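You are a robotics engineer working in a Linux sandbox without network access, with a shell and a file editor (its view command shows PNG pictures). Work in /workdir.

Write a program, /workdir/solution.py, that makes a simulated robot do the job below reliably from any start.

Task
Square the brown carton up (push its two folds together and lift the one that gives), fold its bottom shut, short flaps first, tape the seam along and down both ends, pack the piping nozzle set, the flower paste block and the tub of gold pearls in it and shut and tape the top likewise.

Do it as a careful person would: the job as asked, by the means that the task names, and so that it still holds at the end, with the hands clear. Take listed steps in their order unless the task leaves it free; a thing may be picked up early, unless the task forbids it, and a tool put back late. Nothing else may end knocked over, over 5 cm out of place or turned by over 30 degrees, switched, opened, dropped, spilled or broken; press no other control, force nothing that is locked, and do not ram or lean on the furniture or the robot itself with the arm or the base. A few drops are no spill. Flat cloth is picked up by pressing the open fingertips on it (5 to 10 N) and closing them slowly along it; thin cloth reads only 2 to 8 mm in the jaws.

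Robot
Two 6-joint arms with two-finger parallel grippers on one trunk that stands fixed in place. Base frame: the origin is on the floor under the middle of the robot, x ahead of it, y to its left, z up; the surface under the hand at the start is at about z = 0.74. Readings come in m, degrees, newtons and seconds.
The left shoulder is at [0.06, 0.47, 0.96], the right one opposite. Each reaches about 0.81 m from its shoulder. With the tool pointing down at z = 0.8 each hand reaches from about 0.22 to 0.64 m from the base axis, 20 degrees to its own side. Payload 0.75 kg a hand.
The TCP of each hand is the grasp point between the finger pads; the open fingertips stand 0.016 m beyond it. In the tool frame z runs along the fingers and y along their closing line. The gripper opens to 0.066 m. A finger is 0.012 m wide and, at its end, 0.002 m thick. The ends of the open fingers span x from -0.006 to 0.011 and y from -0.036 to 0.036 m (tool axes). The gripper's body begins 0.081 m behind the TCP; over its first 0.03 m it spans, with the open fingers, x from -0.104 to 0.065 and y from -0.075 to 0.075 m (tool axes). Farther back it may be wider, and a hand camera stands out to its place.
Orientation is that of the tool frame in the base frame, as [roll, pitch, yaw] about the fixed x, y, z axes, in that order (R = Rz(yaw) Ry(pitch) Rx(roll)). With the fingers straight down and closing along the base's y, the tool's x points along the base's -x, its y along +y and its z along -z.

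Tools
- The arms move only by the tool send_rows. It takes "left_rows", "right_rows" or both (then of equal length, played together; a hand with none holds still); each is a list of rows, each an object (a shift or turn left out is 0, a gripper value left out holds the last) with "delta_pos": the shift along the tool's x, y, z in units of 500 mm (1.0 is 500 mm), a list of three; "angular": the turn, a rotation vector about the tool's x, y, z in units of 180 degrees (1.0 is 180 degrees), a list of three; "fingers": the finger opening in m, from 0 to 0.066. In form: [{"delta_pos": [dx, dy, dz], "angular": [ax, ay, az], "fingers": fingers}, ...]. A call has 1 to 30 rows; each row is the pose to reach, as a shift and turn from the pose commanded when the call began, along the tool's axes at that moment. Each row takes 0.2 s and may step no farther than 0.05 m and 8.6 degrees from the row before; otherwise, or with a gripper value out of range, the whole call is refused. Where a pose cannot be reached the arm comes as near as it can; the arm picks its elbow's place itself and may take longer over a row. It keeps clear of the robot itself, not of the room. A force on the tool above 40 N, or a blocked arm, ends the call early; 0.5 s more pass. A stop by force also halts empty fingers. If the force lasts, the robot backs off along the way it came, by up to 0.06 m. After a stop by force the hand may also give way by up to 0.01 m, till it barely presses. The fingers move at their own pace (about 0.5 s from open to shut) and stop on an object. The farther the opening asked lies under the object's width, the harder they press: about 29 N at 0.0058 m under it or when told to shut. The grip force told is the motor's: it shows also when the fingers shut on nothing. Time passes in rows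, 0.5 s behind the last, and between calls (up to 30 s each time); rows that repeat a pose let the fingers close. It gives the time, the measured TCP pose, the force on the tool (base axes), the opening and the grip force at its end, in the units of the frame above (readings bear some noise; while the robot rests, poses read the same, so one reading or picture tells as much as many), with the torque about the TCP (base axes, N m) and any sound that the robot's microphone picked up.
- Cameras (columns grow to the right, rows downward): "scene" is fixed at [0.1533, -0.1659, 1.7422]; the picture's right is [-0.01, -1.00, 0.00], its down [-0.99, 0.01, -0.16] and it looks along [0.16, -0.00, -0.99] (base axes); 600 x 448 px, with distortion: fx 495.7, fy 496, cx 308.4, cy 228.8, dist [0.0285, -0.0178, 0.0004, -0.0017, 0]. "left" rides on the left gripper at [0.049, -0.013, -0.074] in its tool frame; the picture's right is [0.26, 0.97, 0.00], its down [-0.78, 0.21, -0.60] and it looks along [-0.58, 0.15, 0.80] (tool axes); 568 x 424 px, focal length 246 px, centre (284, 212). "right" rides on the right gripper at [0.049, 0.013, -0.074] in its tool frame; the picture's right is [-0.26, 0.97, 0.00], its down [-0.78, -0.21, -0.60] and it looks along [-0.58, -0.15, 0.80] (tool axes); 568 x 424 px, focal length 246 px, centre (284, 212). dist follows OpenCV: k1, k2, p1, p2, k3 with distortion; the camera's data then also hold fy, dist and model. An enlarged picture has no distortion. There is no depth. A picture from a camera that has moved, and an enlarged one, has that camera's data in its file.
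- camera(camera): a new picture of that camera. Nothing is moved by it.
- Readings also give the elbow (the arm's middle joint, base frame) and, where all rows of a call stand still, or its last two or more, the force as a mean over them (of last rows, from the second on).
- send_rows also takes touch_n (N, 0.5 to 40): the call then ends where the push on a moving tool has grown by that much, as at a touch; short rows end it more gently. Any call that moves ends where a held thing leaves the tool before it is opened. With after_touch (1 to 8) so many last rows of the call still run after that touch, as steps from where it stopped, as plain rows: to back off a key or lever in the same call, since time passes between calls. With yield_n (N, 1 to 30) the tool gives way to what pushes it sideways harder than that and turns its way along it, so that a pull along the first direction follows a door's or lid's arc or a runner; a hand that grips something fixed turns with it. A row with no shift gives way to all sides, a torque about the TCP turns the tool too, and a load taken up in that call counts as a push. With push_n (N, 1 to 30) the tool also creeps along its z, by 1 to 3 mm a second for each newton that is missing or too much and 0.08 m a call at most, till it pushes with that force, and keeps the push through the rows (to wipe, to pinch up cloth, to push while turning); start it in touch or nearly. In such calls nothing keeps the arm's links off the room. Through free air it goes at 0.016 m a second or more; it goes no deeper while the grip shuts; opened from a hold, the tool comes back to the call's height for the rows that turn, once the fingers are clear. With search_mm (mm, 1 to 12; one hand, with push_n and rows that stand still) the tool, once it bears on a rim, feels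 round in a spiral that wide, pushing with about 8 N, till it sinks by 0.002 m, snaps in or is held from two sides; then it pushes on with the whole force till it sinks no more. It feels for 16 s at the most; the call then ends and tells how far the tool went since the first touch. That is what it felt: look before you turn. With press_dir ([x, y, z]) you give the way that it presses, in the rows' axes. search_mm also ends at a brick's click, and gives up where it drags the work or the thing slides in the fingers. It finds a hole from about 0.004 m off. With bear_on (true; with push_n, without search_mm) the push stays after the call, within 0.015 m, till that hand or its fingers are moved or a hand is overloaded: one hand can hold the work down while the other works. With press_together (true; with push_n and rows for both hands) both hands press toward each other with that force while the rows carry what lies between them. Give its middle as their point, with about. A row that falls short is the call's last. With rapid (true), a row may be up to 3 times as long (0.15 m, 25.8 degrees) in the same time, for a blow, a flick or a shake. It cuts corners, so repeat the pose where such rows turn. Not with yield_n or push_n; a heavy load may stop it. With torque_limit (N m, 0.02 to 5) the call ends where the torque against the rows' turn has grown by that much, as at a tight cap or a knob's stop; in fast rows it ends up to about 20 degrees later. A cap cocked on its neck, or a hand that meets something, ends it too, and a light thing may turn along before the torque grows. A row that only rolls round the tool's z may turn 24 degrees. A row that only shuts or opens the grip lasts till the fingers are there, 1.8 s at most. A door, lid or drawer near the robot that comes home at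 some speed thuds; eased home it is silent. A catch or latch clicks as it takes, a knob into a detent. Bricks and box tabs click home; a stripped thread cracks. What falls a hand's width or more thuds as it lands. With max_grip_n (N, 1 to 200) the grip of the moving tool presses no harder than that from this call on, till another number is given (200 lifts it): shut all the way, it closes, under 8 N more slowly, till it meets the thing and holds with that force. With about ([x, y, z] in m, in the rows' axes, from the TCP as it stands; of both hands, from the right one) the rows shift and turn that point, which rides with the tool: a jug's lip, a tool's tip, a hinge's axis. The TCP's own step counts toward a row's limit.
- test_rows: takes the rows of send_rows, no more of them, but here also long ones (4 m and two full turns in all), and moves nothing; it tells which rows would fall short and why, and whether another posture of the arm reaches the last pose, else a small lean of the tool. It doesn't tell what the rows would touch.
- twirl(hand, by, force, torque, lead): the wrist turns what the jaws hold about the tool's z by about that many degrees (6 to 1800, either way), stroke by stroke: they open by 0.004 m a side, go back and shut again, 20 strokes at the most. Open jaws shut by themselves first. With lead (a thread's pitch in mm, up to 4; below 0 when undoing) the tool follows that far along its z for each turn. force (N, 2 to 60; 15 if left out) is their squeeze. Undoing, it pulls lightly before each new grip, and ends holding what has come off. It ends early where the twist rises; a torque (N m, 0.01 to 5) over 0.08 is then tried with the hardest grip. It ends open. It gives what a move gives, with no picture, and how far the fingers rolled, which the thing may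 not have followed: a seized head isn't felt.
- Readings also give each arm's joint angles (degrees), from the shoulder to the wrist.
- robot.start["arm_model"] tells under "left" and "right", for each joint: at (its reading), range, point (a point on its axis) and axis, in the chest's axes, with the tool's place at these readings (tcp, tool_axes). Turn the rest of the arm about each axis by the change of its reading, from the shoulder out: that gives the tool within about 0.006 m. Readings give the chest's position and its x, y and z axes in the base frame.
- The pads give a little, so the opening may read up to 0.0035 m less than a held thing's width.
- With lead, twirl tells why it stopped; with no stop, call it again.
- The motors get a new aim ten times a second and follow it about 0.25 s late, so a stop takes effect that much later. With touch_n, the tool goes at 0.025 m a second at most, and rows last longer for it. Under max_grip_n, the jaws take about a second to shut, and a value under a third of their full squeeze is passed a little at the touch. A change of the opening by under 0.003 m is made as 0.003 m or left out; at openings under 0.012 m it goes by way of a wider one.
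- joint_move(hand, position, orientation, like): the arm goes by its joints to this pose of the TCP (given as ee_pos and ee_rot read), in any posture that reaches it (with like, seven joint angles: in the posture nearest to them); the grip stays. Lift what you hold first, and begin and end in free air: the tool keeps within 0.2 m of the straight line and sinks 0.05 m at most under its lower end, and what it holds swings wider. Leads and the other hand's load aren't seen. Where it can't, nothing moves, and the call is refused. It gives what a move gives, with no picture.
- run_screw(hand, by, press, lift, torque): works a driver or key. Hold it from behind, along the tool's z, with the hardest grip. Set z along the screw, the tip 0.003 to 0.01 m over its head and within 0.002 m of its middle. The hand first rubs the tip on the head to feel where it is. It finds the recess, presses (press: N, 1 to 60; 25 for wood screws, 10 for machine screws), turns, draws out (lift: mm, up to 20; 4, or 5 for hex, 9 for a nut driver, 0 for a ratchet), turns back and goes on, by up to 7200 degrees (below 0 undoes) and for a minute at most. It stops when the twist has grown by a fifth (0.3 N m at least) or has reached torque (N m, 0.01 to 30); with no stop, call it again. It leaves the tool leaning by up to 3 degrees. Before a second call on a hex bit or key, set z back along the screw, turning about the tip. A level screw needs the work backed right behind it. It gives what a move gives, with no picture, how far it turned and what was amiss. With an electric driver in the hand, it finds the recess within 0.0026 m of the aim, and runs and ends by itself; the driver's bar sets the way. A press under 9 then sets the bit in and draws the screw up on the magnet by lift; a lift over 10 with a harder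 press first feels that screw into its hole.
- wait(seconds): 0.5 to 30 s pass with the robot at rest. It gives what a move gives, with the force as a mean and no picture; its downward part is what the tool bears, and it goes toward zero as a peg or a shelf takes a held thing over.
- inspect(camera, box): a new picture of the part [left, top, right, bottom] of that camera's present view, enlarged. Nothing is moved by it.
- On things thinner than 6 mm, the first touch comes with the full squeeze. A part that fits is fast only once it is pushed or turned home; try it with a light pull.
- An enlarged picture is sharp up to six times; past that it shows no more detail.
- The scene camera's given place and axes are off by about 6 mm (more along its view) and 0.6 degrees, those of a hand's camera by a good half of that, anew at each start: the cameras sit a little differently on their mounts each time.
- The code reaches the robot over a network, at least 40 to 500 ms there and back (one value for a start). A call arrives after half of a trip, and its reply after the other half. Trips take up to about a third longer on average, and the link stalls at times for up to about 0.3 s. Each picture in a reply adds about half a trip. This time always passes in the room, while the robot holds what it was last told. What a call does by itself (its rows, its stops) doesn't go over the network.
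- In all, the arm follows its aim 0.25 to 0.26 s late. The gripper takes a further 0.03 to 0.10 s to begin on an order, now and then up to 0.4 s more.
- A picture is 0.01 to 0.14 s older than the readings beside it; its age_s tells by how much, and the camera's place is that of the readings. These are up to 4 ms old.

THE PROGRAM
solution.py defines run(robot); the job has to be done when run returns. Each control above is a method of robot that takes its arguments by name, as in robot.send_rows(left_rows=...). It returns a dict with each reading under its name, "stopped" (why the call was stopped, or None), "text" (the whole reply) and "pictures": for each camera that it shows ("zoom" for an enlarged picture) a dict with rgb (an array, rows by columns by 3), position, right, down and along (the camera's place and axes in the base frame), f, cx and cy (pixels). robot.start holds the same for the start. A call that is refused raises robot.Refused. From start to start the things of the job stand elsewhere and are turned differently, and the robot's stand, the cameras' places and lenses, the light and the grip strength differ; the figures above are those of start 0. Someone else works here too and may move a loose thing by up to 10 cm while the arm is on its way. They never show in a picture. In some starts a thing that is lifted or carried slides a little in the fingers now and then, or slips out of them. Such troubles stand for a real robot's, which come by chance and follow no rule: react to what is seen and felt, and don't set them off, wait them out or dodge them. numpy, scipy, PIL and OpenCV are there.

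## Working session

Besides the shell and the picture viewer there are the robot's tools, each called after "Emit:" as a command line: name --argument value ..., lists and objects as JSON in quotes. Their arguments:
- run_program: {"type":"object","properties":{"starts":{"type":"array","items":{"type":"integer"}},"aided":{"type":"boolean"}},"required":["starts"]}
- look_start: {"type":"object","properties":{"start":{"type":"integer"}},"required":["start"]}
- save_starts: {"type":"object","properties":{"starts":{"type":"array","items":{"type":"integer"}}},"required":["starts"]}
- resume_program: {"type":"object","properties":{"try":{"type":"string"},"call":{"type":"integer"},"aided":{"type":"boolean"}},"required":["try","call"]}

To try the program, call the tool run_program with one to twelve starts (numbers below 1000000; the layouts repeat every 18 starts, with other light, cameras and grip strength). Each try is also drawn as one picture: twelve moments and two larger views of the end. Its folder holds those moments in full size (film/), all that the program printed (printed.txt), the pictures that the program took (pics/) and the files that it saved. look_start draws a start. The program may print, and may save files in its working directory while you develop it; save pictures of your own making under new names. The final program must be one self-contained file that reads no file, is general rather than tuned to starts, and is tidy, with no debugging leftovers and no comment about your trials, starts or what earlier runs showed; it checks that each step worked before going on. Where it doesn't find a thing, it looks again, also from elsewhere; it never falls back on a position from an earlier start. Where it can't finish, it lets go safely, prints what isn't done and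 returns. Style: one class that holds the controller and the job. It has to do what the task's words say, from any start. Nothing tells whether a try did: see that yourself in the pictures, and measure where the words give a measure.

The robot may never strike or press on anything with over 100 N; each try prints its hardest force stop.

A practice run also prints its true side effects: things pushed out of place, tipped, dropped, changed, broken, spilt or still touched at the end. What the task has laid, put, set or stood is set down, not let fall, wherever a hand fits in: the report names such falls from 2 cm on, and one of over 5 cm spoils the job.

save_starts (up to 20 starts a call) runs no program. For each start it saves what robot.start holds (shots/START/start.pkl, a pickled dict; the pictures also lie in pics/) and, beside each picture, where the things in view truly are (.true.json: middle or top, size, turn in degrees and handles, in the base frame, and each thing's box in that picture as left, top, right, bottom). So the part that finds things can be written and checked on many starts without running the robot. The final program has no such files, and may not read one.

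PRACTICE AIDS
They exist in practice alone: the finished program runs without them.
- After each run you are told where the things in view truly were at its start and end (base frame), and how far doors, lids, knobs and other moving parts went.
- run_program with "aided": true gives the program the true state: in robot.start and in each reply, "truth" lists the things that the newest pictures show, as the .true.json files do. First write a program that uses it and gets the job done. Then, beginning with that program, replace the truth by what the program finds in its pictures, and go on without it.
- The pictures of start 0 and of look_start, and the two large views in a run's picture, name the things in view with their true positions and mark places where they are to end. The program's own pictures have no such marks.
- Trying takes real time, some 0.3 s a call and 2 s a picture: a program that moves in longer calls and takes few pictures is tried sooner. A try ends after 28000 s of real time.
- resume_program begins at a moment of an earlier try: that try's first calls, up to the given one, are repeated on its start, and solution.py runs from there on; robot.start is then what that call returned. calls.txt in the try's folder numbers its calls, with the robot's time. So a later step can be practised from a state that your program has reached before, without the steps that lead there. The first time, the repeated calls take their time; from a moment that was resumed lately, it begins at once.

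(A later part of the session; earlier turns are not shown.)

```bash
cd /workdir && cat src/a_geom.py src/b_things.py src/c_ctrl.py
```

```text
"""Square up a flat carton, tape its bottom, pack three things into it and tape its top."""
from collections import namedtuple
from itertools import product

import cv2
import numpy as np
from scipy.optimize import least_squares
from scipy.spatial.transform import Rotation

X, Y, Z = np.eye(3)
ZERO = np.zeros(3)
HANDS = ("left", "right")
SIDE = {"left": 1, "right": -1}
TABLE = 0.74


# ---------------------------------------------------------------- geometry

def vec(*values):
    return np.array(values, float)


def unit(a):
    return np.asarray(a, float) / np.linalg.norm(a)


def level(a):
    """The horizontal part of a vector."""
    return a * vec(1, 1, 0)


def sind(degrees):
    return np.sin(np.radians(degrees))


def cosd(degrees):
    return np.cos(np.radians(degrees))


def tand(degrees):
    return np.tan(np.radians(degrees))


def heading(degrees):
    return vec(cosd(degrees), sind(degrees), 0)


def bearing(a):
    return np.degrees(np.arctan2(a[1], a[0]))


def wrap(degrees, period=360):
    return (degrees + period / 2) % period - period / 2


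def spin(axis, degrees):
    return Rotation.from_rotvec(np.radians(degrees) * unit(axis)).as_matrix()


def turn_between(a, b):
    """Rotation vector, in the axes of a, that turns orientation a into b."""
    return Rotation.from_matrix(a.T @ b).as_rotvec()


def axes(z, x):
    """The orientation with this z axis and its x axis as near to x as can be."""
    z = unit(z)
    x = unit(x - z * (x @ z))
    return np.column_stack([x, np.cross(z, x), z])


# ---------------------------------------------------------------- the arms

UPPER_ARM, ELBOW_OFFSET, FOREARM, HAND = 0.30594, np.radians(11.31), 0.3, 0.1997
STIFFNESS = vec(70, 265, 227, 40, 37, 8)                # N m / rad
FRICTION = np.radians([0.1, 0.65, 0.4, 0.25, 0.2, 0.2])  # how far a joint trails its command
SAG = np.radians([0, 0.8, 0.25, 0, 0, 0])               # how far it hangs beyond it
TIP = vec(0.0025, 0, 0.016)                             # the fingertips, in tool axes
OPEN = 0.066

# A wanted state of a hand: TCP, orientation, opening, the force it exerts and where (tool axes).
Goal = namedtuple("Goal", "p R fingers force at", defaults=(None, ZERO, TIP))


def tip_goal(point, R, fingers=None, force=ZERO, at=TIP):
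    """The goal that puts a point of the hand, the middle of the fingertips unless told, at this place."""
    return Goal(point - R @ at, R, fingers, force, at)


def leaning(towards, degrees, x):
    """Fingers down, the wrist leaning this way; the tool's x axis (the camera's side) as near to x as can be."""
    return axes(-Z * cosd(degrees) - unit(towards) * sind(degrees), x)


def shifted(goal, by):
    return goal._replace(p=goal.p + by)


def about_y(a):
    return np.array([[np.cos(a), 0, np.sin(a)], [0, 1, 0], [-np.sin(a), 0, np.cos(a)]])


def about_z(a):
    return np.array([[np.cos(a), -np.sin(a), 0], [np.sin(a), np.cos(a), 0], [0, 0, 1]])


def shoulder(hand):
    return vec(0.06, 0.47 * SIDE[hand], 0.96)


def forward(hand, q):
    """TCP, orientation, and a point on and the axis of each joint."""
    m, base = -SIDE[hand], shoulder(hand)
    waist = about_z(m * q[0])
    elbow = base + waist @ about_y(q[1] + ELBOW_OFFSET)[:, 2] * UPPER_ARM
    fore = waist @ about_y(q[1] + q[2])
    wrist = elbow + fore[:, 2] * FOREARM
    rolled = fore @ about_z(m * q[3])
    bent = rolled @ about_y(q[4])
    R = bent @ about_z(m * q[5])
    points = np.array([base, base, elbow, wrist, wrist, wrist])
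    joint_axes = np.array([m * Z, waist[:, 1], waist[:, 1], m * fore[:, 2], rolled[:, 1], m * bent[:, 2]])
    return wrist + R[:, 2] * HAND, R, points, joint_axes


def jacobian(hand, q):
    p, _, points, joint_axes = forward(hand, q)
    return np.vstack([np.cross(joint_axes, p - points).T, joint_axes.T])


def stretch(hand, p, R):
    """Distance from shoulder to wrist at this pose."""
    return np.linalg.norm(p - R[:, 2] * HAND - shoulder(hand))


def inverse(hand, p, R, near=None):
    """Joint angles for a pose: those nearest to `near`, else those with the wrist bent down."""
    m, w = -SIDE[hand], p - R[:, 2] * HAND - shoulder(hand)
    d = min(np.linalg.norm(w), UPPER_ARM + FOREARM - 0.002)
    waist, slope = m * np.arctan2(w[1], w[0]), np.arctan2(np.hypot(w[0], w[1]), w[2])
    upper = slope - np.arccos((UPPER_ARM ** 2 + d * d - FOREARM ** 2) / (2 * UPPER_ARM * d)) - ELBOW_OFFSET
    fore = slope + np.arccos((FOREARM ** 2 + d * d - UPPER_ARM ** 2) / (2 * FOREARM * d))
    M = (about_z(m * waist) @ about_y(fore)).T @ R
    both = [vec(waist, upper, fore - upper, m * np.arctan2(s * M[1, 2], s * M[0, 2]),
                s * np.arccos(np.clip(M[2, 2], -1, 1)), m * np.arctan2(s * M[2, 1], -s * M[2, 0])) for s in (1, -1)]
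    if near is None:
        return both[0]
    for q in both:
        q[[3, 5]] += 2 * np.pi * np.round((near - q)[[3, 5]] / (2 * np.pi))
    return min(both, key=lambda q: np.abs(q - near).sum())



# Points on the gripper's rail, housing, camera and open fingers, in tool axes.
BODY = np.array([(x, y, -0.079) for x in (-0.025, 0.025) for y in np.linspace(-0.075, 0.075, 7)]
                + [(x, m * y, z) for m in (-1, 1) for x, y, z in (
                    (-0.065, 0.022, -0.09), (-0.104, 0.022, -0.09), (-0.121, 0.022, -0.12), (0.065, 0.026, -0.062),
                    (-0.03, 0.06, -0.045), (0.02, 0.06, -0.045), (0, 0.047, -0.02), (0, 0.036, 0.016))])
BASE_EDGE = vec(0.174, 0.86)                            # x and z of the upper front edge of the robot's base


def base_gap(goal):
    """How far the gripper is from the robot's base."""
    return np.linalg.norm(np.maximum((goal.p + BODY @ goal.R.T)[:, ::2] - BASE_EDGE, 0), axis=1).min()


def workable(hand, goal, gap=0.015, reach=0.55):
    """Whether the arm gets to this pose in a good posture and clear of the base."""
    q = np.degrees(inverse(hand, goal.p, goal.R))
    return stretch(hand, goal.p, goal.R) < reach and base_gap(goal) > gap and 14 < q[4] < 120 and max(abs(q[[3, 5]])) < 163


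def outward(hand, point):
    """The horizontal direction from the shoulder to a point."""
    return unit(level(point - shoulder(hand)))


def looking_at(hand, point, azimuth, tilt, roll, distance=0.27):
    """A pose from which the hand's camera sees the point; the angles are taken from the arm's own direction."""
    m = SIDE[hand]
    way = spin(Z, m * azimuth) @ outward(hand, point)
    R = leaning(-way, tilt, -way) @ spin(Z, m * roll)
    p = point - R @ (distance * vec(-0.58, 0.15 * m, 0.8) + vec(0.049, -0.013 * m, -0.074))
    p[2] = max(p[2], point[2] + 0.175)
    while stretch(hand, p, R) > 0.53:
        p = p - 0.01 * outward(hand, p - R[:, 2] * HAND)
    while base_gap(Goal(p, R)) < 0.045:
        p = p + 0.005 * (X + Z)
    return Goal(p, R)


REST = {"left": Goal(vec(0.27, 0.50, 1.08), axes(-Z, -X)), "right": Goal(vec(0.22, -0.62, 1.12), axes(-Z, vec(-1, 0.8, 0)))}

# ---------------------------------------------------------------- the things

HALF_LENGTH, HALF_WIDTH, CARD = 0.105, 0.075, 0.0035    # the carton, inside
SHORT_HINGE, LONG_HINGE, FLAP = 0.047, 0.051, 0.075     # hinges above its middle, length of the flaps
SLOT = 0.002                                            # a flap is shorter than its wall at each side
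ON_FLAPS, ON_BOTTOM = TABLE + 0.126, TABLE + 0.0545     # height of its middle


FRONT, LEFT, BACK, RIGHT = range(4)                     # walls and flaps, by where they stand

# How a hand pinches a flap: how far from its middle, and leaning how much along it towards its camera's side.
Pinch = namedtuple("Pinch", "hand flap along lean")
HOLD_FRONT, HOLD_BACK = Pinch("right", FRONT, -0.045, -25), Pinch("left", BACK, 0.045, 25)
BEND_FRONT, BEND_BACK = Pinch("right", FRONT, -0.04, 8), Pinch("left", BACK, 0.045, 8)
BEND_LEFT = Pinch("right", LEFT, 0.0, -15)


class Carton(namedtuple("Carton", "centre u flaps shear", defaults=((0, 0, 0, 0), 90.0))):
    """A standing carton: u runs along its seam to the left, v across it to the back; its upper flaps' angles."""

    @property
    def v(self):
        return np.cross(self.u, Z)

    def at(self, along, across, up):
        return self.centre + along * self.u + across * self.v + up * Z

    def hinge(self, flap):
        """The middle of an upper flap's hinge, and the outward normal of its wall."""
        slant = sind(self.shear) * self.v - cosd(self.shear) * self.u
        side = 1 if flap in (LEFT, BACK) else -1
        if flap in (FRONT, BACK):
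            return self.centre + side * HALF_WIDTH * slant + LONG_HINGE * Z, side * self.v
        return self.centre + side * HALF_LENGTH * self.u + SHORT_HINGE * Z, side * np.cross(Z, slant)

    def on_flap(self, flap, angle, radius, along=0.0, off=CARD / 2):
        """A point on an upper flap at this angle: so far from its hinge, along it and off its inner face."""
        hinge, out = self.hinge(flap)
        sideways = self.u if flap in (FRONT, BACK) else np.cross(out, Z) * np.sign(out @ self.u)
        return hinge + along * sideways + radius * (Z * cosd(angle) - out * sind(angle)) + off * (out * cosd(angle) + Z * sind(angle))

    def folded(self, flap, angle):
        return self._replace(flaps=tuple(angle if k == flap else a for k, a in enumerate(self.flaps)))

    def blocks(self):
        lower = (0 if self.centre[2] > ON_BOTTOM + 0.03 else 90,) * 4
        return [b @ np.array([self.u, self.v, Z]) + self.centre for b in carton_blocks(self.shear, lower, self.flaps)]


def carton_blocks(shear=90.0, bottom=(0, 0, 0, 0), top=(0, 0, 0, 0)):
    """Walls and flaps (front, left, back, right; flaps in degrees from open) in the carton's own axes:
    x along the front wall to the left, y from it to the back wall, z from bottom to top."""
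    slant = vec(-cosd(shear), sind(shear), 0)
    corner, blocks = -HALF_LENGTH * X - HALF_WIDTH * slant, []
    for i, (way, length, hinge) in enumerate([(X, 2 * HALF_LENGTH, LONG_HINGE), (slant, 2 * HALF_WIDTH, SHORT_HINGE),
                                              (-X, 2 * HALF_LENGTH, LONG_HINGE), (-slant, 2 * HALF_WIDTH, SHORT_HINGE)]):
        out = np.cross(way, Z)
        blocks.append(block(corner - hinge * Z, length * way, 2 * hinge * Z, CARD * out))
        for end, angle in ((-Z, bottom[i]), (Z, top[i])):
            blocks.append(block(corner + hinge * end + SLOT * way, (length - 2 * SLOT) * way,
                                FLAP * (end * cosd(angle) - out * sind(angle)), CARD * (out * cosd(angle) + end * sind(angle))))
        corner = corner + length * way
    return blocks


def lying_shape(x):
    """The carton on its front wall; x: that wall's middle (x, y), the bearing of its length, the shear."""
    u = heading(x[2])
    R = np.column_stack([u, Z, np.cross(u, Z)])
    middle = vec(x[0], x[1], TABLE + CARD) + R @ vec(-cosd(x[3]), sind(x[3]), 0) * HALF_WIDTH
    return [b @ R.T + middle for b in carton_blocks(x[3])]


def flat_shape(x):
    return lying_shape(np.r_[x[:3], 2.0])



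NOZZLES, PASTE, TUB = "piping nozzle set", "flower paste block", "tub of gold pearls"
ITEMS = {NOZZLES: (0.09, 0.052, 0.04, 1.0), PASTE: (0.085, 0.05, 0.034, 2.0), TUB: (0.048, 0.048, 0.064, 0.8)}  # size, weight
Item = namedtuple("Item", "centre along")

# The tape gun, in its own axes: x from the handle to the nose, z out of its upper side as it lies.
GUN_WEIGHT, GUN_LEVEL = 5.5, TABLE + 0.029
ROLL, ROLLER, GUN_MASS, GUN_GRIP = vec(0.037, 0.009, 0), vec(0.142, -0.053, 0), vec(0.03, 0, 0), vec(-0.045, -0.017, -0.003)


def gun_grasp(gun, slant):
    """The hand on the handle of the gun as it lies at (x, y, bearing); the fingers slant towards its nose."""
    R = spin(Z, gun[2])
    return Goal(vec(*gun[:2], GUN_LEVEL) + R @ GUN_GRIP, R @ axes(vec(sind(slant), 0, -cosd(slant)), X))

class Setback(Exception):
    """A step did not come out as it should."""


class CartonJob:
    def __init__(self, robot):
        self.robot = robot
        self.now = robot.start
        self.errors = {"scene": np.zeros(6), "left": np.zeros(12), "right": np.zeros(12)}
        self.scene = view_of(robot.start["pictures"]["scene"]) if "scene" in robot.start.get("pictures", {}) else None
        self.sent = {h: self.read_pose(h) for h in HANDS}   # the pose last commanded
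        self.want = {h: Goal(*self.pose(h)) for h in HANDS}  # the state last aimed at
        self.model = {h: self.joints(h) for h in HANDS}     # its joint angles
        self.drag = {h: np.zeros(6) for h in HANDS}         # which way each joint last moved
        self.trim = {h: np.zeros(6) for h in HANDS}
        self.load = {h: (0.0, ZERO) for h in HANDS}         # weight carried and its centre (tool axes)
        self.heard = ""
        self.slack = set()                                  # hands whose push a stop has undone

    # ------------------------------------------------------------ controller

    def call(self, name, **arguments):
        reply = getattr(self.robot, name)(**arguments)
        if "left_ee_pos" in reply:
            self.now = reply
            self.heard += str(reply.get("heard") or "")
        return reply

    def read_pose(self, hand):
        return vec(*self.now[hand + "_ee_pos"]), Rotation.from_euler("xyz", self.now[hand + "_ee_rot"], degrees=True).as_matrix()

    def read_joints(self, hand):
        return np.radians(np.delete(self.now[hand + "_joint angles"], 2))

    def joints(self, hand):
        return self.read_joints(hand) + self.errors[hand][:6]

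    def pose(self, hand):
        return forward(hand, self.joints(hand))[:2]

    def tip(self, hand):
        """Where the point of the hand is that its goal refers to."""
        p, R = self.pose(hand)
        return p + R @ self.want[hand].at

    def opening(self, hand):
        return self.now[hand + "_opening"]

    def command(self, hand, goal, q, drag):
        """The pose to ask for so that the soft arm comes to rest at the goal and exerts its force."""
        weight, centre = self.load[hand]
        wrench = np.r_[goal.force + weight * Z, np.cross(goal.R @ goal.at, goal.force) + np.cross(goal.R @ centre, weight * Z)]
        give = jacobian(hand, q).T @ wrench / STIFFNESS
        return forward(hand, q + give + FRICTION * drag - SAG + self.trim[hand] - self.errors[hand][:6])[:2]

    def plan(self, paths, step, turn, by_joints):
        """Cuts the hands' paths into rows of equal number: (leg, {hand: (goal, joints)})."""
        here = {h: (self.want[h], self.model[h]) for h in paths}
        rows = []
        for leg in range(max(map(len, paths.values()))):
            ends = {h: path[min(leg, len(path) - 1)] for h, path in paths.items()}
            ways, count = {}, 1
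            for h, end in ends.items():
                start, q = here[h]
                ways[h] = (start, q, turn_between(start.R, end.R), inverse(h, end.p, end.R))
                count = max(count, np.linalg.norm(end.p - start.p) / step, np.degrees(np.linalg.norm(ways[h][2])) / turn,
                            np.linalg.norm(end.force - start.force) / 2.5,
                            np.degrees(np.abs(ways[h][3] - q).max()) / turn if by_joints else 0)
            count = int(np.ceil(count - 1e-6))
            for k in np.arange(1, count + 1) / count:
                for h, end in ends.items():
                    start, q0, rotation, q1 = ways[h]
                    if by_joints:
                        q = q0 + (q1 - q0) * k
                        p, R = forward(h, q)[:2]
                    else:
                        p, R = start.p + (end.p - start.p) * k, start.R @ Rotation.from_rotvec(rotation * k).as_matrix()
                        q = inverse(h, p, R, here[h][1])
                    here[h] = (end._replace(p=p, R=R, force=start.force + (end.force - start.force) * k), q)
                rows.append((leg, dict(here)))
        return rows

    def play(self, rows, options):
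        """Sends planned rows. Returns the leg on which the robot stopped and why, or None."""
        hands, last, queue = list(rows[0][1]), dict(self.sent), []
        for leg, row in rows:
            aims = {}
            for h, (goal, q) in row.items():
                self.drag[h] = np.clip(self.drag[h] + (q - self.model[h]) / 0.004, -1, 1)
                self.want[h], self.model[h] = goal, q
                aims[h] = self.command(h, goal, q, self.drag[h])
            turns = {h: turn_between(last[h][1], aims[h][1]) for h in hands}
            parts = int(max(max(np.linalg.norm(aims[h][0] - last[h][0]) / 0.0495,
                                np.degrees(np.linalg.norm(turns[h])) / 8.5) for h in hands)) + 1
            for k in np.arange(1, parts + 1) / parts:
                queue.append((leg, {h: (last[h][0] + (aims[h][0] - last[h][0]) * k,
                                        last[h][1] @ Rotation.from_rotvec(turns[h] * k).as_matrix(),
                                        row[h][0].fingers) for h in hands}))
            last.update(aims)
        self.slack -= set(hands)
        for first in range(0, len(queue), 30):
            batch, arguments = queue[first:first + 30], dict(options)
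            for h in hands:
                p0, R0 = self.sent[h]
                arguments[h + "_rows"] = [
                    {"delta_pos": (R0.T @ (p - p0) / 0.5).tolist(), "angular": (turn_between(R0, R) / np.pi).tolist(),
                     **({} if fingers is None else {"fingers": float(fingers)})} for p, R, fingers in (r[h] for _, r in batch)]
                self.sent[h] = batch[-1][1][h][:2]
            why = self.call("send_rows", **arguments)["stopped"]
            if why:
                leg = min(batch, key=lambda r: sum(np.linalg.norm(r[1][h][0] - self.read_pose(h)[0]) for h in hands))[0]
                self.take_stop(hands)
                return leg, why
        return None

    def take_stop(self, moving):
        """After a stop the robot holds both hands where they are."""
        for h in HANDS:
            self.sent[h] = self.read_pose(h)
            if h in moving:
                self.want[h], self.model[h] = Goal(*self.pose(h), at=self.want[h].at), self.joints(h)
            else:
                self.slack.add(h)

    def move(self, left=None, right=None, step=0.03, turn=7.5, rest=0, by_joints=False, firm=False, **options):
        """Leads one or both hands through goals; if firm, also on after a jolt. Returns why it was stopped, or None."""
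        paths = {h: [g] if isinstance(g, Goal) else list(g) for h, g in zip(HANDS, (left, right)) if g is not None}
        for _ in range(4):
            paths.update({h: [self.want[h]._replace(fingers=None)] for h in self.slack if h not in paths})
            rows = self.plan(paths, step, turn, by_joints)
            stop = self.play(rows + rows[-1:] * rest, options)
            if stop is None:
                return None
            leg, why = stop
            if not ("left the tool" in why and not any(self.load[h][0] for h in paths) or firm and "limit" in why):
                break
            paths = {h: path[min(leg, len(path) - 1):] for h, path in paths.items()}
        return why

    def go(self, left=None, right=None, **how):
        """A move that must not be stopped."""
        why = self.move(left, right, **how)
        if why:
            raise Setback(why.split(";")[0])

    def go_through(self, stations, **how):
        """Leads the hands through stations, each a goal by hand."""
        self.go(**{h: [s[h] for s in stations] for h in stations[0]}, **how)

    def note(self, *what):
        pass

    def grip(self, hand, fingers, **options):
        self.move(**{hand: self.want[hand]._replace(fingers=fingers)}, rest=3, **options)
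        return self.opening(hand)

    def expect(self, holds, otherwise):
        if not holds:
            raise Setback(otherwise)

    def check_grip(self, hand, least, most, what):
        self.expect(least < self.opening(hand) < most, f"{what} is not in the jaws")

    def settle(self, *hands, within=0.002):
        """Takes out what is left of the error of hands that stand in free air."""
        off = [h for h in hands if np.linalg.norm(self.pose(h)[0] - self.want[h].p) > within]
        for h in off:
            self.trim[h] = np.clip(self.trim[h] + self.model[h] - self.joints(h), -0.02, 0.02)
            self.model[h] = self.joints(h)
        if off:
            self.move(**{h: self.want[h] for h in off}, rest=1)

    def wake(self):
        """Takes both hands out of the view, and ties the commanded poses to known ones."""
        for h, (p, R, *_) in REST.items():
            q = inverse(h, p, R)
            self.call("joint_move", hand=h, position=p.tolist(), like=np.insert(np.degrees(q), 2, 0).tolist(),
                      orientation=Rotation.from_matrix(R).as_euler("xyz", degrees=True).tolist())
            self.sent[h], self.want[h], self.model[h] = (p, R), REST[h], q

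    def rest(self, *hands):
        self.go(**{h: REST[h] for h in hands}, by_joints=True)

    def back_off(self, *hands):
        """Opens the hands and takes them straight up and away."""
        for h in hands:
            self.load[h] = (0.0, ZERO)
        self.move(**{h: Goal(*self.pose(h), OPEN) for h in hands}, rest=3)
        self.move(**{h: Goal(self.want[h].p + max(0.0, 1.0 - self.want[h].p[2]) * Z, self.want[h].R) for h in hands}, step=0.02)
        self.move(**{h: REST[h] for h in hands}, by_joints=True)

    def attempt(self, step, *arguments, tries=3, hands=HANDS):
        """Does a step, and begins it anew if it goes wrong."""
        for left_over in reversed(range(tries)):
            try:
                return step(*arguments)
            except Setback as setback:
                print(f"{step.__name__}: {setback}")
                if not left_over:
                    raise
                self.back_off(*hands)

    def snap(self, camera):
        """A new picture, with the camera where the robot believes it to be."""
        return view_of(self.call("camera", camera=camera)["pictures"][camera])

    def snap_close(self, point, radius):
        """An enlarged picture of the scene round a point."""
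        height, width = self.scene.rgb.shape[:2]
        half = np.minimum(self.scene.f[0] * radius / np.linalg.norm(point - self.scene.p) * vec(4 / 3, 1), vec(width, height) / 2 - 1)
        middle = np.clip(project(self.scene, point), half, vec(width, height) - 1 - half)
        box = np.round(np.r_[middle - half, middle + half]).astype(int).tolist()
        return view_of(self.call("inspect", camera="scene", box=box)["pictures"]["zoom"])

    def look(self, camera="scene", point=None, radius=0.2):
        """A new picture, with the camera where it truly is."""
        view = self.snap(camera) if point is None else self.snap_close(point, radius)
        if camera != "scene":
            return true_view(view, camera, self.read_joints(camera), self.errors[camera])
        return blanked(true_view(view, camera, None, self.errors[camera]), [s for h in HANDS for s in arm_solids(h, self.joints(h))])
```

```bash
cd /workdir && cat src/b_vision.py src/b_w_calib.py src/d_survey.py src/e_items.py
```

```text
# ---------------------------------------------------------------- pictures

# A picture with its camera: place, axes (right, down, along as columns) and lens.
View = namedtuple("View", "rgb p R f centre dist")


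def view_of(picture):
    return View(np.asarray(picture["rgb"]), vec(*picture["position"]),
                np.column_stack([picture[k] for k in ("right", "down", "along")]).astype(float),
                vec(picture["f"], picture.get("fy", picture["f"])), vec(picture["cx"], picture["cy"]),
                vec(*picture.get("dist", np.zeros(5))))


def project(view, points):
    """Pixels (column, row) of points in the base frame."""
    local = (np.asarray(points) - view.p) @ view.R
    depth = np.maximum(local[..., 2], 0.01)
    x, y = local[..., 0] / depth, local[..., 1] / depth
    k1, k2, p1, p2, k3 = view.dist
    r = np.minimum(x * x + y * y, 2.5)
    gain = 1 + r * (k1 + r * (k2 + r * k3))
    bent = np.stack([x * gain + 2 * p1 * x * y + p2 * (r + 2 * x * x), y * gain + p1 * (r + 2 * y * y) + 2 * p2 * x * y], -1)
    return bent * view.f + view.centre - 0.5


def sample(image, pixels):
    """Image values at pixels (n, m, 2); nan outside the picture."""
    pixels = np.asarray(pixels, np.float32)
    return cv2.remap(image, pixels[..., 0], pixels[..., 1], cv2.INTER_LINEAR,
                     borderMode=cv2.BORDER_CONSTANT, borderValue=(np.nan,) * 4)


def silhouette(view, solids, grow=1):
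    """Mask of convex solids, each given by its corners."""
    mask = np.zeros((view.rgb.shape[0] * grow, view.rgb.shape[1] * grow), np.uint8)
    for corners in solids:
        pixels = np.clip((project(view, corners) + 0.5) * grow - 0.5, -9000, 9000)
        cv2.fillConvexPoly(mask, cv2.convexHull(np.round(pixels * 8).astype(np.int32)), 1, shift=3)
    return mask


def blanked(view, solids):
    """The view with these solids painted black."""
    return view._replace(rgb=view.rgb * (1 - silhouette(view, solids))[..., None])


CUBE = np.array([[i, j, k] for i in (0, 1) for j in (0, 1) for k in (0, 1)], float)
CUBE_EDGES = [(i, j) for i in range(8) for j in range(i) if np.abs(CUBE[i] - CUBE[j]).sum() == 1]


def block(corner, a, b, c):
    """The eight corners of a block with these three edges."""
    return corner + CUBE @ np.array([a, b, c])


def arm_solids(hand, q):
    """Hulls round the gripper, the wrist and the two links of an arm."""
    p, R, points, _ = forward(hand, q)
    ball = (CUBE - 0.5) * 0.085
    return [p + (BODY * vec(1.08, 1.08, 1)) @ R.T] + [np.vstack([a + ball, b + ball]) for a, b in (
        (p - 0.12 * R[:, 2], points[3]), (points[3], points[2]), (points[2], points[1]))]


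def outline(view, blocks, spacing=0.008):
    """Points on the blocks' joint outline: each as weights of the corners, and the outward normal in the picture."""
    corners = np.vstack(blocks)
    weights, ends = [], []
    for n, solid in enumerate(blocks):
        for i, j in CUBE_EDGES:
            count = int(np.linalg.norm(solid[i] - solid[j]) / spacing)
            for t in (np.arange(count) + 0.5) / max(count, 1):
                row = np.zeros(len(corners))
                row[[8 * n + i, 8 * n + j]] = 1 - t, t
                weights.append(row)
                ends.append(unit(solid[j] - solid[i]))
    weights = np.array(weights)
    points = weights @ corners
    pixels = project(view, points)
    along = project(view, points + 0.001 * np.array(ends)) - pixels
    normals = along[:, ::-1] * [1, -1] / (np.linalg.norm(along, axis=1, keepdims=True) + 1e-9)
    mask = silhouette(view, blocks, 3).astype(np.float32)
    reach = np.array([-4, -0.8, 0.8, 4])[None, :, None]
    inside = sample(mask, (pixels[:, None] + reach * normals[:, None] + 0.5) * 3 - 0.5)
    outward = inside[:, :2].mean(1) - inside[:, 2:].mean(1)
    keep = np.abs(np.nan_to_num(outward)) > 0.85
    return weights[keep], normals[keep] * np.sign(outward[keep])[:, None]


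def tints(view):
    """Lightness, warmth (red against blue) and greenness of each pixel."""
    rgb = cv2.GaussianBlur(view.rgb.astype(np.float32), (0, 0), 0.7) + 3
    return rgb.mean(2), np.log(rgb[..., 0] / rgb[..., 2]), np.log(rgb[..., 1] ** 2 / (rgb[..., 0] * rgb[..., 2]))


def card_map(view, expected):
    """+1 where the picture shows brown card, -1 where it shows the grey table, 0 for anything else, nan if blanked."""
    light, warm, green = tints(view)
    light = light / np.percentile(light, 75)
    near = cv2.dilate(expected, np.ones((81, 81), np.uint8)) > 0
    grey = np.percentile(warm[(light > 0.35) & near], 15) if ((light > 0.35) & near).any() else 0
    seed = (expected > 0) & (light > 0.1) & (warm > grey + 0.15)
    if seed.sum() < 50:
        return np.zeros_like(light)
    card = min(np.median(warm[seed]), grey + 0.5)
    score = np.clip((warm - (card + grey) / 2) / (0.35 * (card - grey)), -1, 1)
    gaudy = (light > 0.45) & ((warm > card + 1.3 * (card - grey)) | (np.abs(green - np.median(green[near])) > 0.3))
    score[gaudy | ((light < 0.3) & (score < 1))] = 0
    return np.where(view.rgb.any(2), score, np.nan).astype(np.float32)


def find_edges(score, pixels, normals, reach, window=4):
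    """How far along each normal the card really ends; nan where no clear edge is seen."""
    steps = np.arange(-reach - window, reach + window + 0.25, 0.5)
    profile = np.nan_to_num(sample(score, pixels[:, None] + steps[None, :, None] * normals[:, None]))
    total = np.c_[np.zeros(len(profile)), np.cumsum(profile, 1)]
    n = 2 * window
    inner, outer = (total[:, n:-n] - total[:, :-2 * n]) / n, (total[:, 2 * n:] - total[:, n:-n]) / n
    places = steps[n - 1:-n] + 0.25
    best = np.argmax(inner - outer - 0.2 * np.abs(places) / reach, 1)
    rows = np.arange(len(best))
    a, b = inner[rows, best], outer[rows, best]
    return np.where((a > 0.5) & (b < -0.4), places[best] + (a + b) * window / 2 * 0.5, np.nan)


def fit_outline(view, shape, guess, spread, reaches, slack=1.5):
    """Fits the parameters of shape(parameters), a list of blocks, to the edge of the card in the picture.
    Returns them, the matched edge points, and the share of the visible outline that was confirmed."""
    x = np.array(guess, float)
    score = card_map(view, silhouette(view, shape(x)))
    for reach in reaches:
        blocks = shape(x)
        weights, normals = outline(view, blocks)
        pixels = project(view, weights @ np.vstack(blocks))
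        off = find_edges(score, pixels, normals, reach) if len(pixels) else np.zeros(0)
        found = np.isfinite(off)
        if found.sum() < 12:
            return x, None, 0.0
        match = weights[found], pixels[found] + off[found, None] * normals[found], normals[found]
        x = least_squares(lambda x: np.r_[edge_errors(view, shape(x), match), (x - guess) / spread], x,
                          loss="soft_l1", f_scale=max(0.4, reach / 8), x_scale=spread, max_nfev=12).x
    return x, match, np.sum(np.abs(edge_errors(view, shape(x), match)) < slack) / max(40, np.isfinite(sample(score, pixels[None])).sum())


def edge_errors(view, blocks, match):
    weights, targets, normals = match
    return ((project(view, weights @ np.vstack(blocks)) - targets) * normals).sum(1)


GRID = 0.004
GROUND = np.stack(np.meshgrid(np.arange(0.06, 0.98, GRID), np.arange(-0.84, 0.66, GRID), [0.0], indexing="ij"), -1)[:, :, 0]


def from_above(view, image, height):
    """An image laid out on the level at this height: rows along x, columns along y; nan where unseen."""
    points = GROUND + height * Z
    ahead = (points - view.p) @ view.R[:, 2] > 0.03
    return np.where(ahead, sample(image, project(view, points)), np.nan)


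def colours(view):
    """Lightness, warmth and greenness of each pixel, against those of the grey table."""
    light, warm, green = tints(view)
    light = light / np.percentile(light, 75)
    lit = light > 0.35
    plain = lit & (np.hypot(warm - np.percentile(warm[lit], 35), green - np.median(green[lit])) < 0.12)
    return light, np.where(light > 0.04, warm - np.median(warm[plain]), 0), np.where(light > 0.04, green - np.median(green[plain]), 0)


def best_rectangle(view, height, length, width, turns):
    """Where a brown rectangle of this size lies on that level: its middle and the direction of its length."""
    score = np.nan_to_num(from_above(view, card_score(view), height))
    offsets = np.stack(np.meshgrid(*[np.arange(-62, 63) * GRID] * 2, [0.0], indexing="ij"), -1)[:, :, 0]
    results = []
    for turn in turns:
        beyond = np.maximum(np.abs(offsets @ heading(turn)) - length / 2, np.abs(offsets @ heading(turn + 90)) - width / 2)
        template = np.where(beyond < 0, 1, np.where(beyond < 0.02, -1, 0)).astype(np.float32)
        response = cv2.filter2D(score.astype(np.float32), -1, template, borderType=cv2.BORDER_CONSTANT)
        results.append((response.max(), turn, GROUND[np.unravel_index(response.argmax(), response.shape)]))
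    _, turn, middle = max(results, key=lambda r: r[0])
    return middle, turn


def card_score(view):
    """+1 for brown card, -1 for other lit things, 0 for dark ones."""
    light, warm, green = colours(view)
    card = np.where(light > 0.4, (warm > 0.17) & (warm < 0.95) & (np.abs(green) < 0.2), warm > 0.25)
    return np.where(card | (light > 0.3), 2.0 * card - 1, 0).astype(np.float32)


def rough_place(view, shape, guess, turns, within=0.13):
    """Shifts and turns shape(x, y, bearing, ...) till its silhouette covers the card in the picture best."""
    small = view._replace(rgb=view.rgb[::4, ::4], f=view.f / 4, centre=view.centre / 4)
    score = cv2.resize(card_score(view), small.rgb.shape[1::-1], interpolation=cv2.INTER_AREA)
    middle = np.vstack(shape(guess)).mean(0)
    gain = (project(small, middle + 0.01 * np.array([X, Y])) - project(small, middle)).T / 0.01
    reach = int(within * np.abs(gain).max())
    padded, results = np.pad(score, reach), []
    for turn in turns:
        x = np.r_[guess[:2], guess[2] + turn, guess[3:]]
        mask = silhouette(small, shape(x))
        response = cv2.matchTemplate(padded, 2.0 * mask.astype(np.float32) - cv2.dilate(mask, np.ones((9, 9), np.uint8)), cv2.TM_CCORR)
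        row, column = np.unravel_index(response.argmax(), response.shape)
        x[:2] += np.linalg.solve(gain, vec(column, row) - reach)
        results.append((response.max(), x))
    return max(results, key=lambda r: r[0])[1]


def fit_carton(view, guess):
    """The standing carton that fits the picture best, and the share of its outline that was confirmed."""
    def carton(x):
        return Carton(vec(x[0], x[1], guess.centre[2]), heading(x[2]), tuple(x[4:]), x[3])

    def shape(x):
        return carton(x).blocks()

    start = rough_place(view, shape, np.r_[guess.centre[:2], bearing(guess.u), guess.shear, guess.flaps], range(-24, 25, 6))
    x, _, share = fit_outline(view, shape, start, vec(0.02, 0.02, 5, 2, 1, 1, 1, 1), (20, 10, 5, 3), 2.5)
    return carton(x), share

# ---------------------------------------------------------------- calibration

JOINT_SPREAD = np.radians([1.0, 0.6, 0.6, 2.5, 2.5, 3.5])
MOUNT_SPREAD = vec(0.0025, 0.0025, 0.0025, 0.004, 0.004, 0.004)
SCENE_SPREAD = vec(0.005, 0.005, 0.010, 0.007, 0.007, 0.007)

# Views for the calibration: which way the tool tilts, by how much, and its roll.
SURVEY = [(-30, 65, 150), (-90, 25, -30), (60, 45, 150), (30, 25, -30)]


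def true_view(view, camera, q, errors):
    """A view with its camera where it truly is; q: the joint readings of the arm that carries it."""
    if camera == "scene":
        return view._replace(p=view.p + errors[:3], R=Rotation.from_rotvec(errors[3:]).as_matrix() @ view.R)
    (p0, R0), (p, R) = forward(camera, q)[:2], forward(camera, q + errors[:6])[:2]
    return view._replace(p=p + R @ (R0.T @ (view.p - p0) + errors[6:9]),
                         R=R @ Rotation.from_rotvec(errors[9:]).as_matrix() @ R0.T @ view.R)


def solve_errors(shots, flat):
    """Finds the offsets of the joints and cameras from pictures (view, camera, joints) of the flat carton.
    Returns them, the carton's place, and for each picture the share of the outline that agrees."""
    spread = np.r_[0.02, 0.02, 3, SCENE_SPREAD, JOINT_SPREAD, MOUNT_SPREAD, JOINT_SPREAD, MOUNT_SPREAD]
    guess = np.r_[flat[:3], np.zeros(30)]
    parts = {"scene": slice(3, 9), "left": slice(9, 21), "right": slice(21, 33)}
    x = guess

    def errors_of(x, matches):
        blocks = flat_shape(x)
        return [edge_errors(true_view(*shot, x[parts[shot[1]]]), blocks, m[1]) if m[2] > 0.2 else np.zeros(0)
                for shot, m in zip(shots, matches)]

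    for slack, reaches in ((1.0, (45, 25, 10, 4, 2)), (0.3, (15, 5, 2)), (0.05, (3, 2))):
        matches, blocks = [], flat_shape(x)
        for shot in shots:
            view = true_view(*shot, x[parts[shot[1]]])
            matches.append(fit_outline(
                view, lambda d: [(b - view.p) @ Rotation.from_rotvec(d[3:]).as_matrix() + view.p + d[:3] for b in blocks],
                np.zeros(6), slack * vec(0.02, 0.02, 0.02, 0.1, 0.1, 0.1), reaches))
        x = least_squares(lambda x: np.r_[0.4 * np.concatenate(errors_of(x, matches)), 0.4 * (x - guess) / spread], x,
                          loss="cauchy" if slack < 1 else "soft_l1", f_scale=0.5, x_scale=spread, max_nfev=25).x
    shares = [m[2] * np.mean(np.abs(e) < 1.5) if len(e) else 0.0 for m, e in zip(matches, errors_of(x, matches))]
    return {camera: x[part] for camera, part in parts.items()}, x[:3], shares


    # ------------------------------------------------------------ survey

    def find_flat(self, corrected=True):
        """The flat carton as (x, y, bearing) of its front wall, and the picture that shows it best."""
        middle, turn = best_rectangle(self.look() if corrected else self.snap("scene"), TABLE + 0.01, 0.36, 0.25, range(15, 150, 3))
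        middle = middle + TABLE * Z
        view = self.look("scene", middle, 0.23) if corrected else self.snap_close(middle, 0.23)
        flat, _, share = fit_outline(view, flat_shape, np.r_[(middle + 0.075 * heading(turn))[:2], turn], vec(0.02, 0.02, 5), (25, 8, 3))
        if share < 0.3:
            raise Setback("the flat carton is not seen")
        return flat, view

    def calibrate(self):
        """Learns the offsets of joints and cameras by looking at the flat carton from several sides."""
        flat, view = self.find_flat(corrected=False)
        middle, shots = vec(*flat[:2], TABLE + 0.005) - 0.075 * heading(flat[2]), [(view, "scene", None)]
        for h in HANDS:
            for angles in SURVEY:
                self.go(**{h: looking_at(h, middle, *angles)}, by_joints=True, rest=1)
                self.trim[h] = self.trim[h] + 0.4 * (self.model[h] - self.joints(h))
                shots.append((self.snap(h), h, self.read_joints(h)))
            self.rest(h)
        again = fit_outline(self.snap_close(middle, 0.23), flat_shape, flat, vec(0.02, 0.02, 5), (8, 3))
        if again[2] < 0.3 or (np.abs(again[0] - flat) > (0.002, 0.002, 0.7)).any():
            raise Setback("the carton was moved during the survey")
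        errors, flat, shares = solve_errors(shots, flat)
        self.shares = shares
        if min(np.sum(np.array(shares[k:k + 4]) > 0.2) for k in (1, 5)) < 3:
            raise Setback("the survey's pictures do not agree")
        for h in HANDS:
            self.model[h] = self.model[h] + errors[h][:6] - self.errors[h][:6]
            self.want[h] = Goal(*forward(h, self.model[h])[:2])
        self.errors = errors
        return flat

    def find_lying(self, guess):
        """The carton on its front wall: x, y and bearing of that wall, and the shear."""
        view = self.look("scene", vec(*guess[:2], TABLE + 0.08), 0.24)
        start = rough_place(view, lying_shape, guess, range(-24, 25, 6))
        lying, _, self.share = fit_outline(view, lying_shape, start, vec(0.02, 0.02, 5, 20), (20, 8, 3), 2.5)
        if self.share < 0.45:
            raise Setback("the opened carton is not seen")
        return lying

    def find_carton(self, guess):
        """The standing carton, near where it is expected and with its flaps about as they are believed to be."""
        box, self.share = fit_carton(self.look("scene", guess.centre, 0.22), guess)
        if self.share < 0.4:
            raise Setback("the carton is not seen")
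        return box

    # ------------------------------------------------------------ the three things

    def grasp_at(self, point, along, lean, tilt=0):
        return Goal(point, axes(-Z, along) @ spin(Y, lean) @ spin(X, tilt), OPEN)

    def park(self, name, place):
        """Sets a thing aside, its length along y."""
        item = self.find_item(name)
        height = TABLE + ITEMS[name][2] - 0.002
        ways = [heading(a) for a in range(0, 360, 30)] if item.along is None else [item.along, -item.along]
        options = []
        for along, lean, tilt, raised in product(ways, (0, 12, -12, 25, -25, 35, -35, 43, -43), (0, 7, -7, 12, -12), (0, 0.005)):
            hold = self.grasp_at(level(item.centre) + (height + raised) * Z, along, lean, tilt)
            for way in (ways if item.along is None else (Y, -Y)):
                down = self.grasp_at(vec(*place, height + raised), way, lean)._replace(fingers=None)
                if workable("left", hold, 0.008) and workable("left", down):
                    roll = inverse("left", *hold[:2])[5], inverse("left", *down[:2])[5]
                    options.append((abs(lean) / 12 + abs(tilt) / 4 + raised / 0.004 + abs(roll[0] - roll[1]) / 2 + abs(roll[0]) / 4, hold, down))
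        if not options:
            raise Setback(f"the {name} is out of reach")
        _, hold, down = min(options, key=lambda o: o[0])
        self.go(left=shifted(hold, 0.1 * Z), by_joints=True)
        self.go(left=shifted(hold, 0.035 * Z), rest=1)
        self.settle("left")
        self.note("above", "left")
        self.go(left=hold, step=0.012)
        self.note("at", "left")
        self.grip("left", 0)
        self.load["left"] = (ITEMS[name][3], ZERO)
        self.note("held", "left")
        self.go(left=shifted(hold._replace(fingers=None), 0.09 * Z), step=0.02)
        self.go(left=shifted(down, 0.09 * Z), by_joints=True, step=0.025)
        self.go(left=shifted(down, 0.02 * Z), step=0.02)
        self.go(left=shifted(down, -0.002 * Z), step=0.008)
        self.load["left"] = (0.0, ZERO)
        self.grip("left", OPEN)
        self.go(left=shifted(down, 0.1 * Z))

    def pack(self, name, box, side):
        """Sets a thing down in the carton: in the middle (side 0), or towards one end, tilted to keep the gripper off that wall."""
        (length, width, height, weight), item = ITEMS[name], self.find_item(name)
        grasp = self.grasp_at(vec(-0.012 * abs(side), 0, height - 0.002), X, -22)

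        def hand(foot, R, fingers=None):
            return Goal(foot + R @ grasp.p, R @ grasp.R, fingers)

        def inside(up, share):
            R, edge = spin(box.v, 24 * side * share) @ axes(Z, box.v), side * width / 2
            pivot = box.at(0.062 * side * share - edge, -0.018 if side else -0.03, up - LONG_HINGE + CARD)
            return hand(pivot + R @ (edge * Y), R)

        along = Y if item.along is None else item.along * np.sign(item.along[1])
        hold = hand(level(item.centre) + TABLE * Z, axes(Z, along), OPEN)
        self.go(left=shifted(hold, 0.1 * Z), by_joints=True)
        self.go(left=shifted(hold, 0.035 * Z), rest=1)
        self.settle("left")
        self.go(left=hold, step=0.012)
        self.grip("left", 0.0)
        self.check_grip("left", width - 0.006, width + 0.004, f"the {name}")
        self.load["left"] = (weight, ZERO)
        way_in = [shifted(inside(0.2, 0), 0.01 * box.v), inside(0.12, 0), inside(0.07, 0.1), inside(0.035, 0.65), inside(0.012, 1)]
        self.go(left=shifted(hold._replace(fingers=None), 0.2 * Z), step=0.02)
        self.go(left=way_in[0], step=0.025, rest=1)
        self.settle("left")
        self.go(left=way_in[1:], step=0.012, turn=4, rest=1)
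        self.show("in", 0)
        self.go(left=inside(-0.001, 1), step=0.005)
        self.check_grip("left", width - 0.006, width + 0.004, f"the {name}")
        self.load["left"] = (0.0, ZERO)
        self.grip("left", OPEN)
        self.go(left=way_in[::-1], step=0.018)
```

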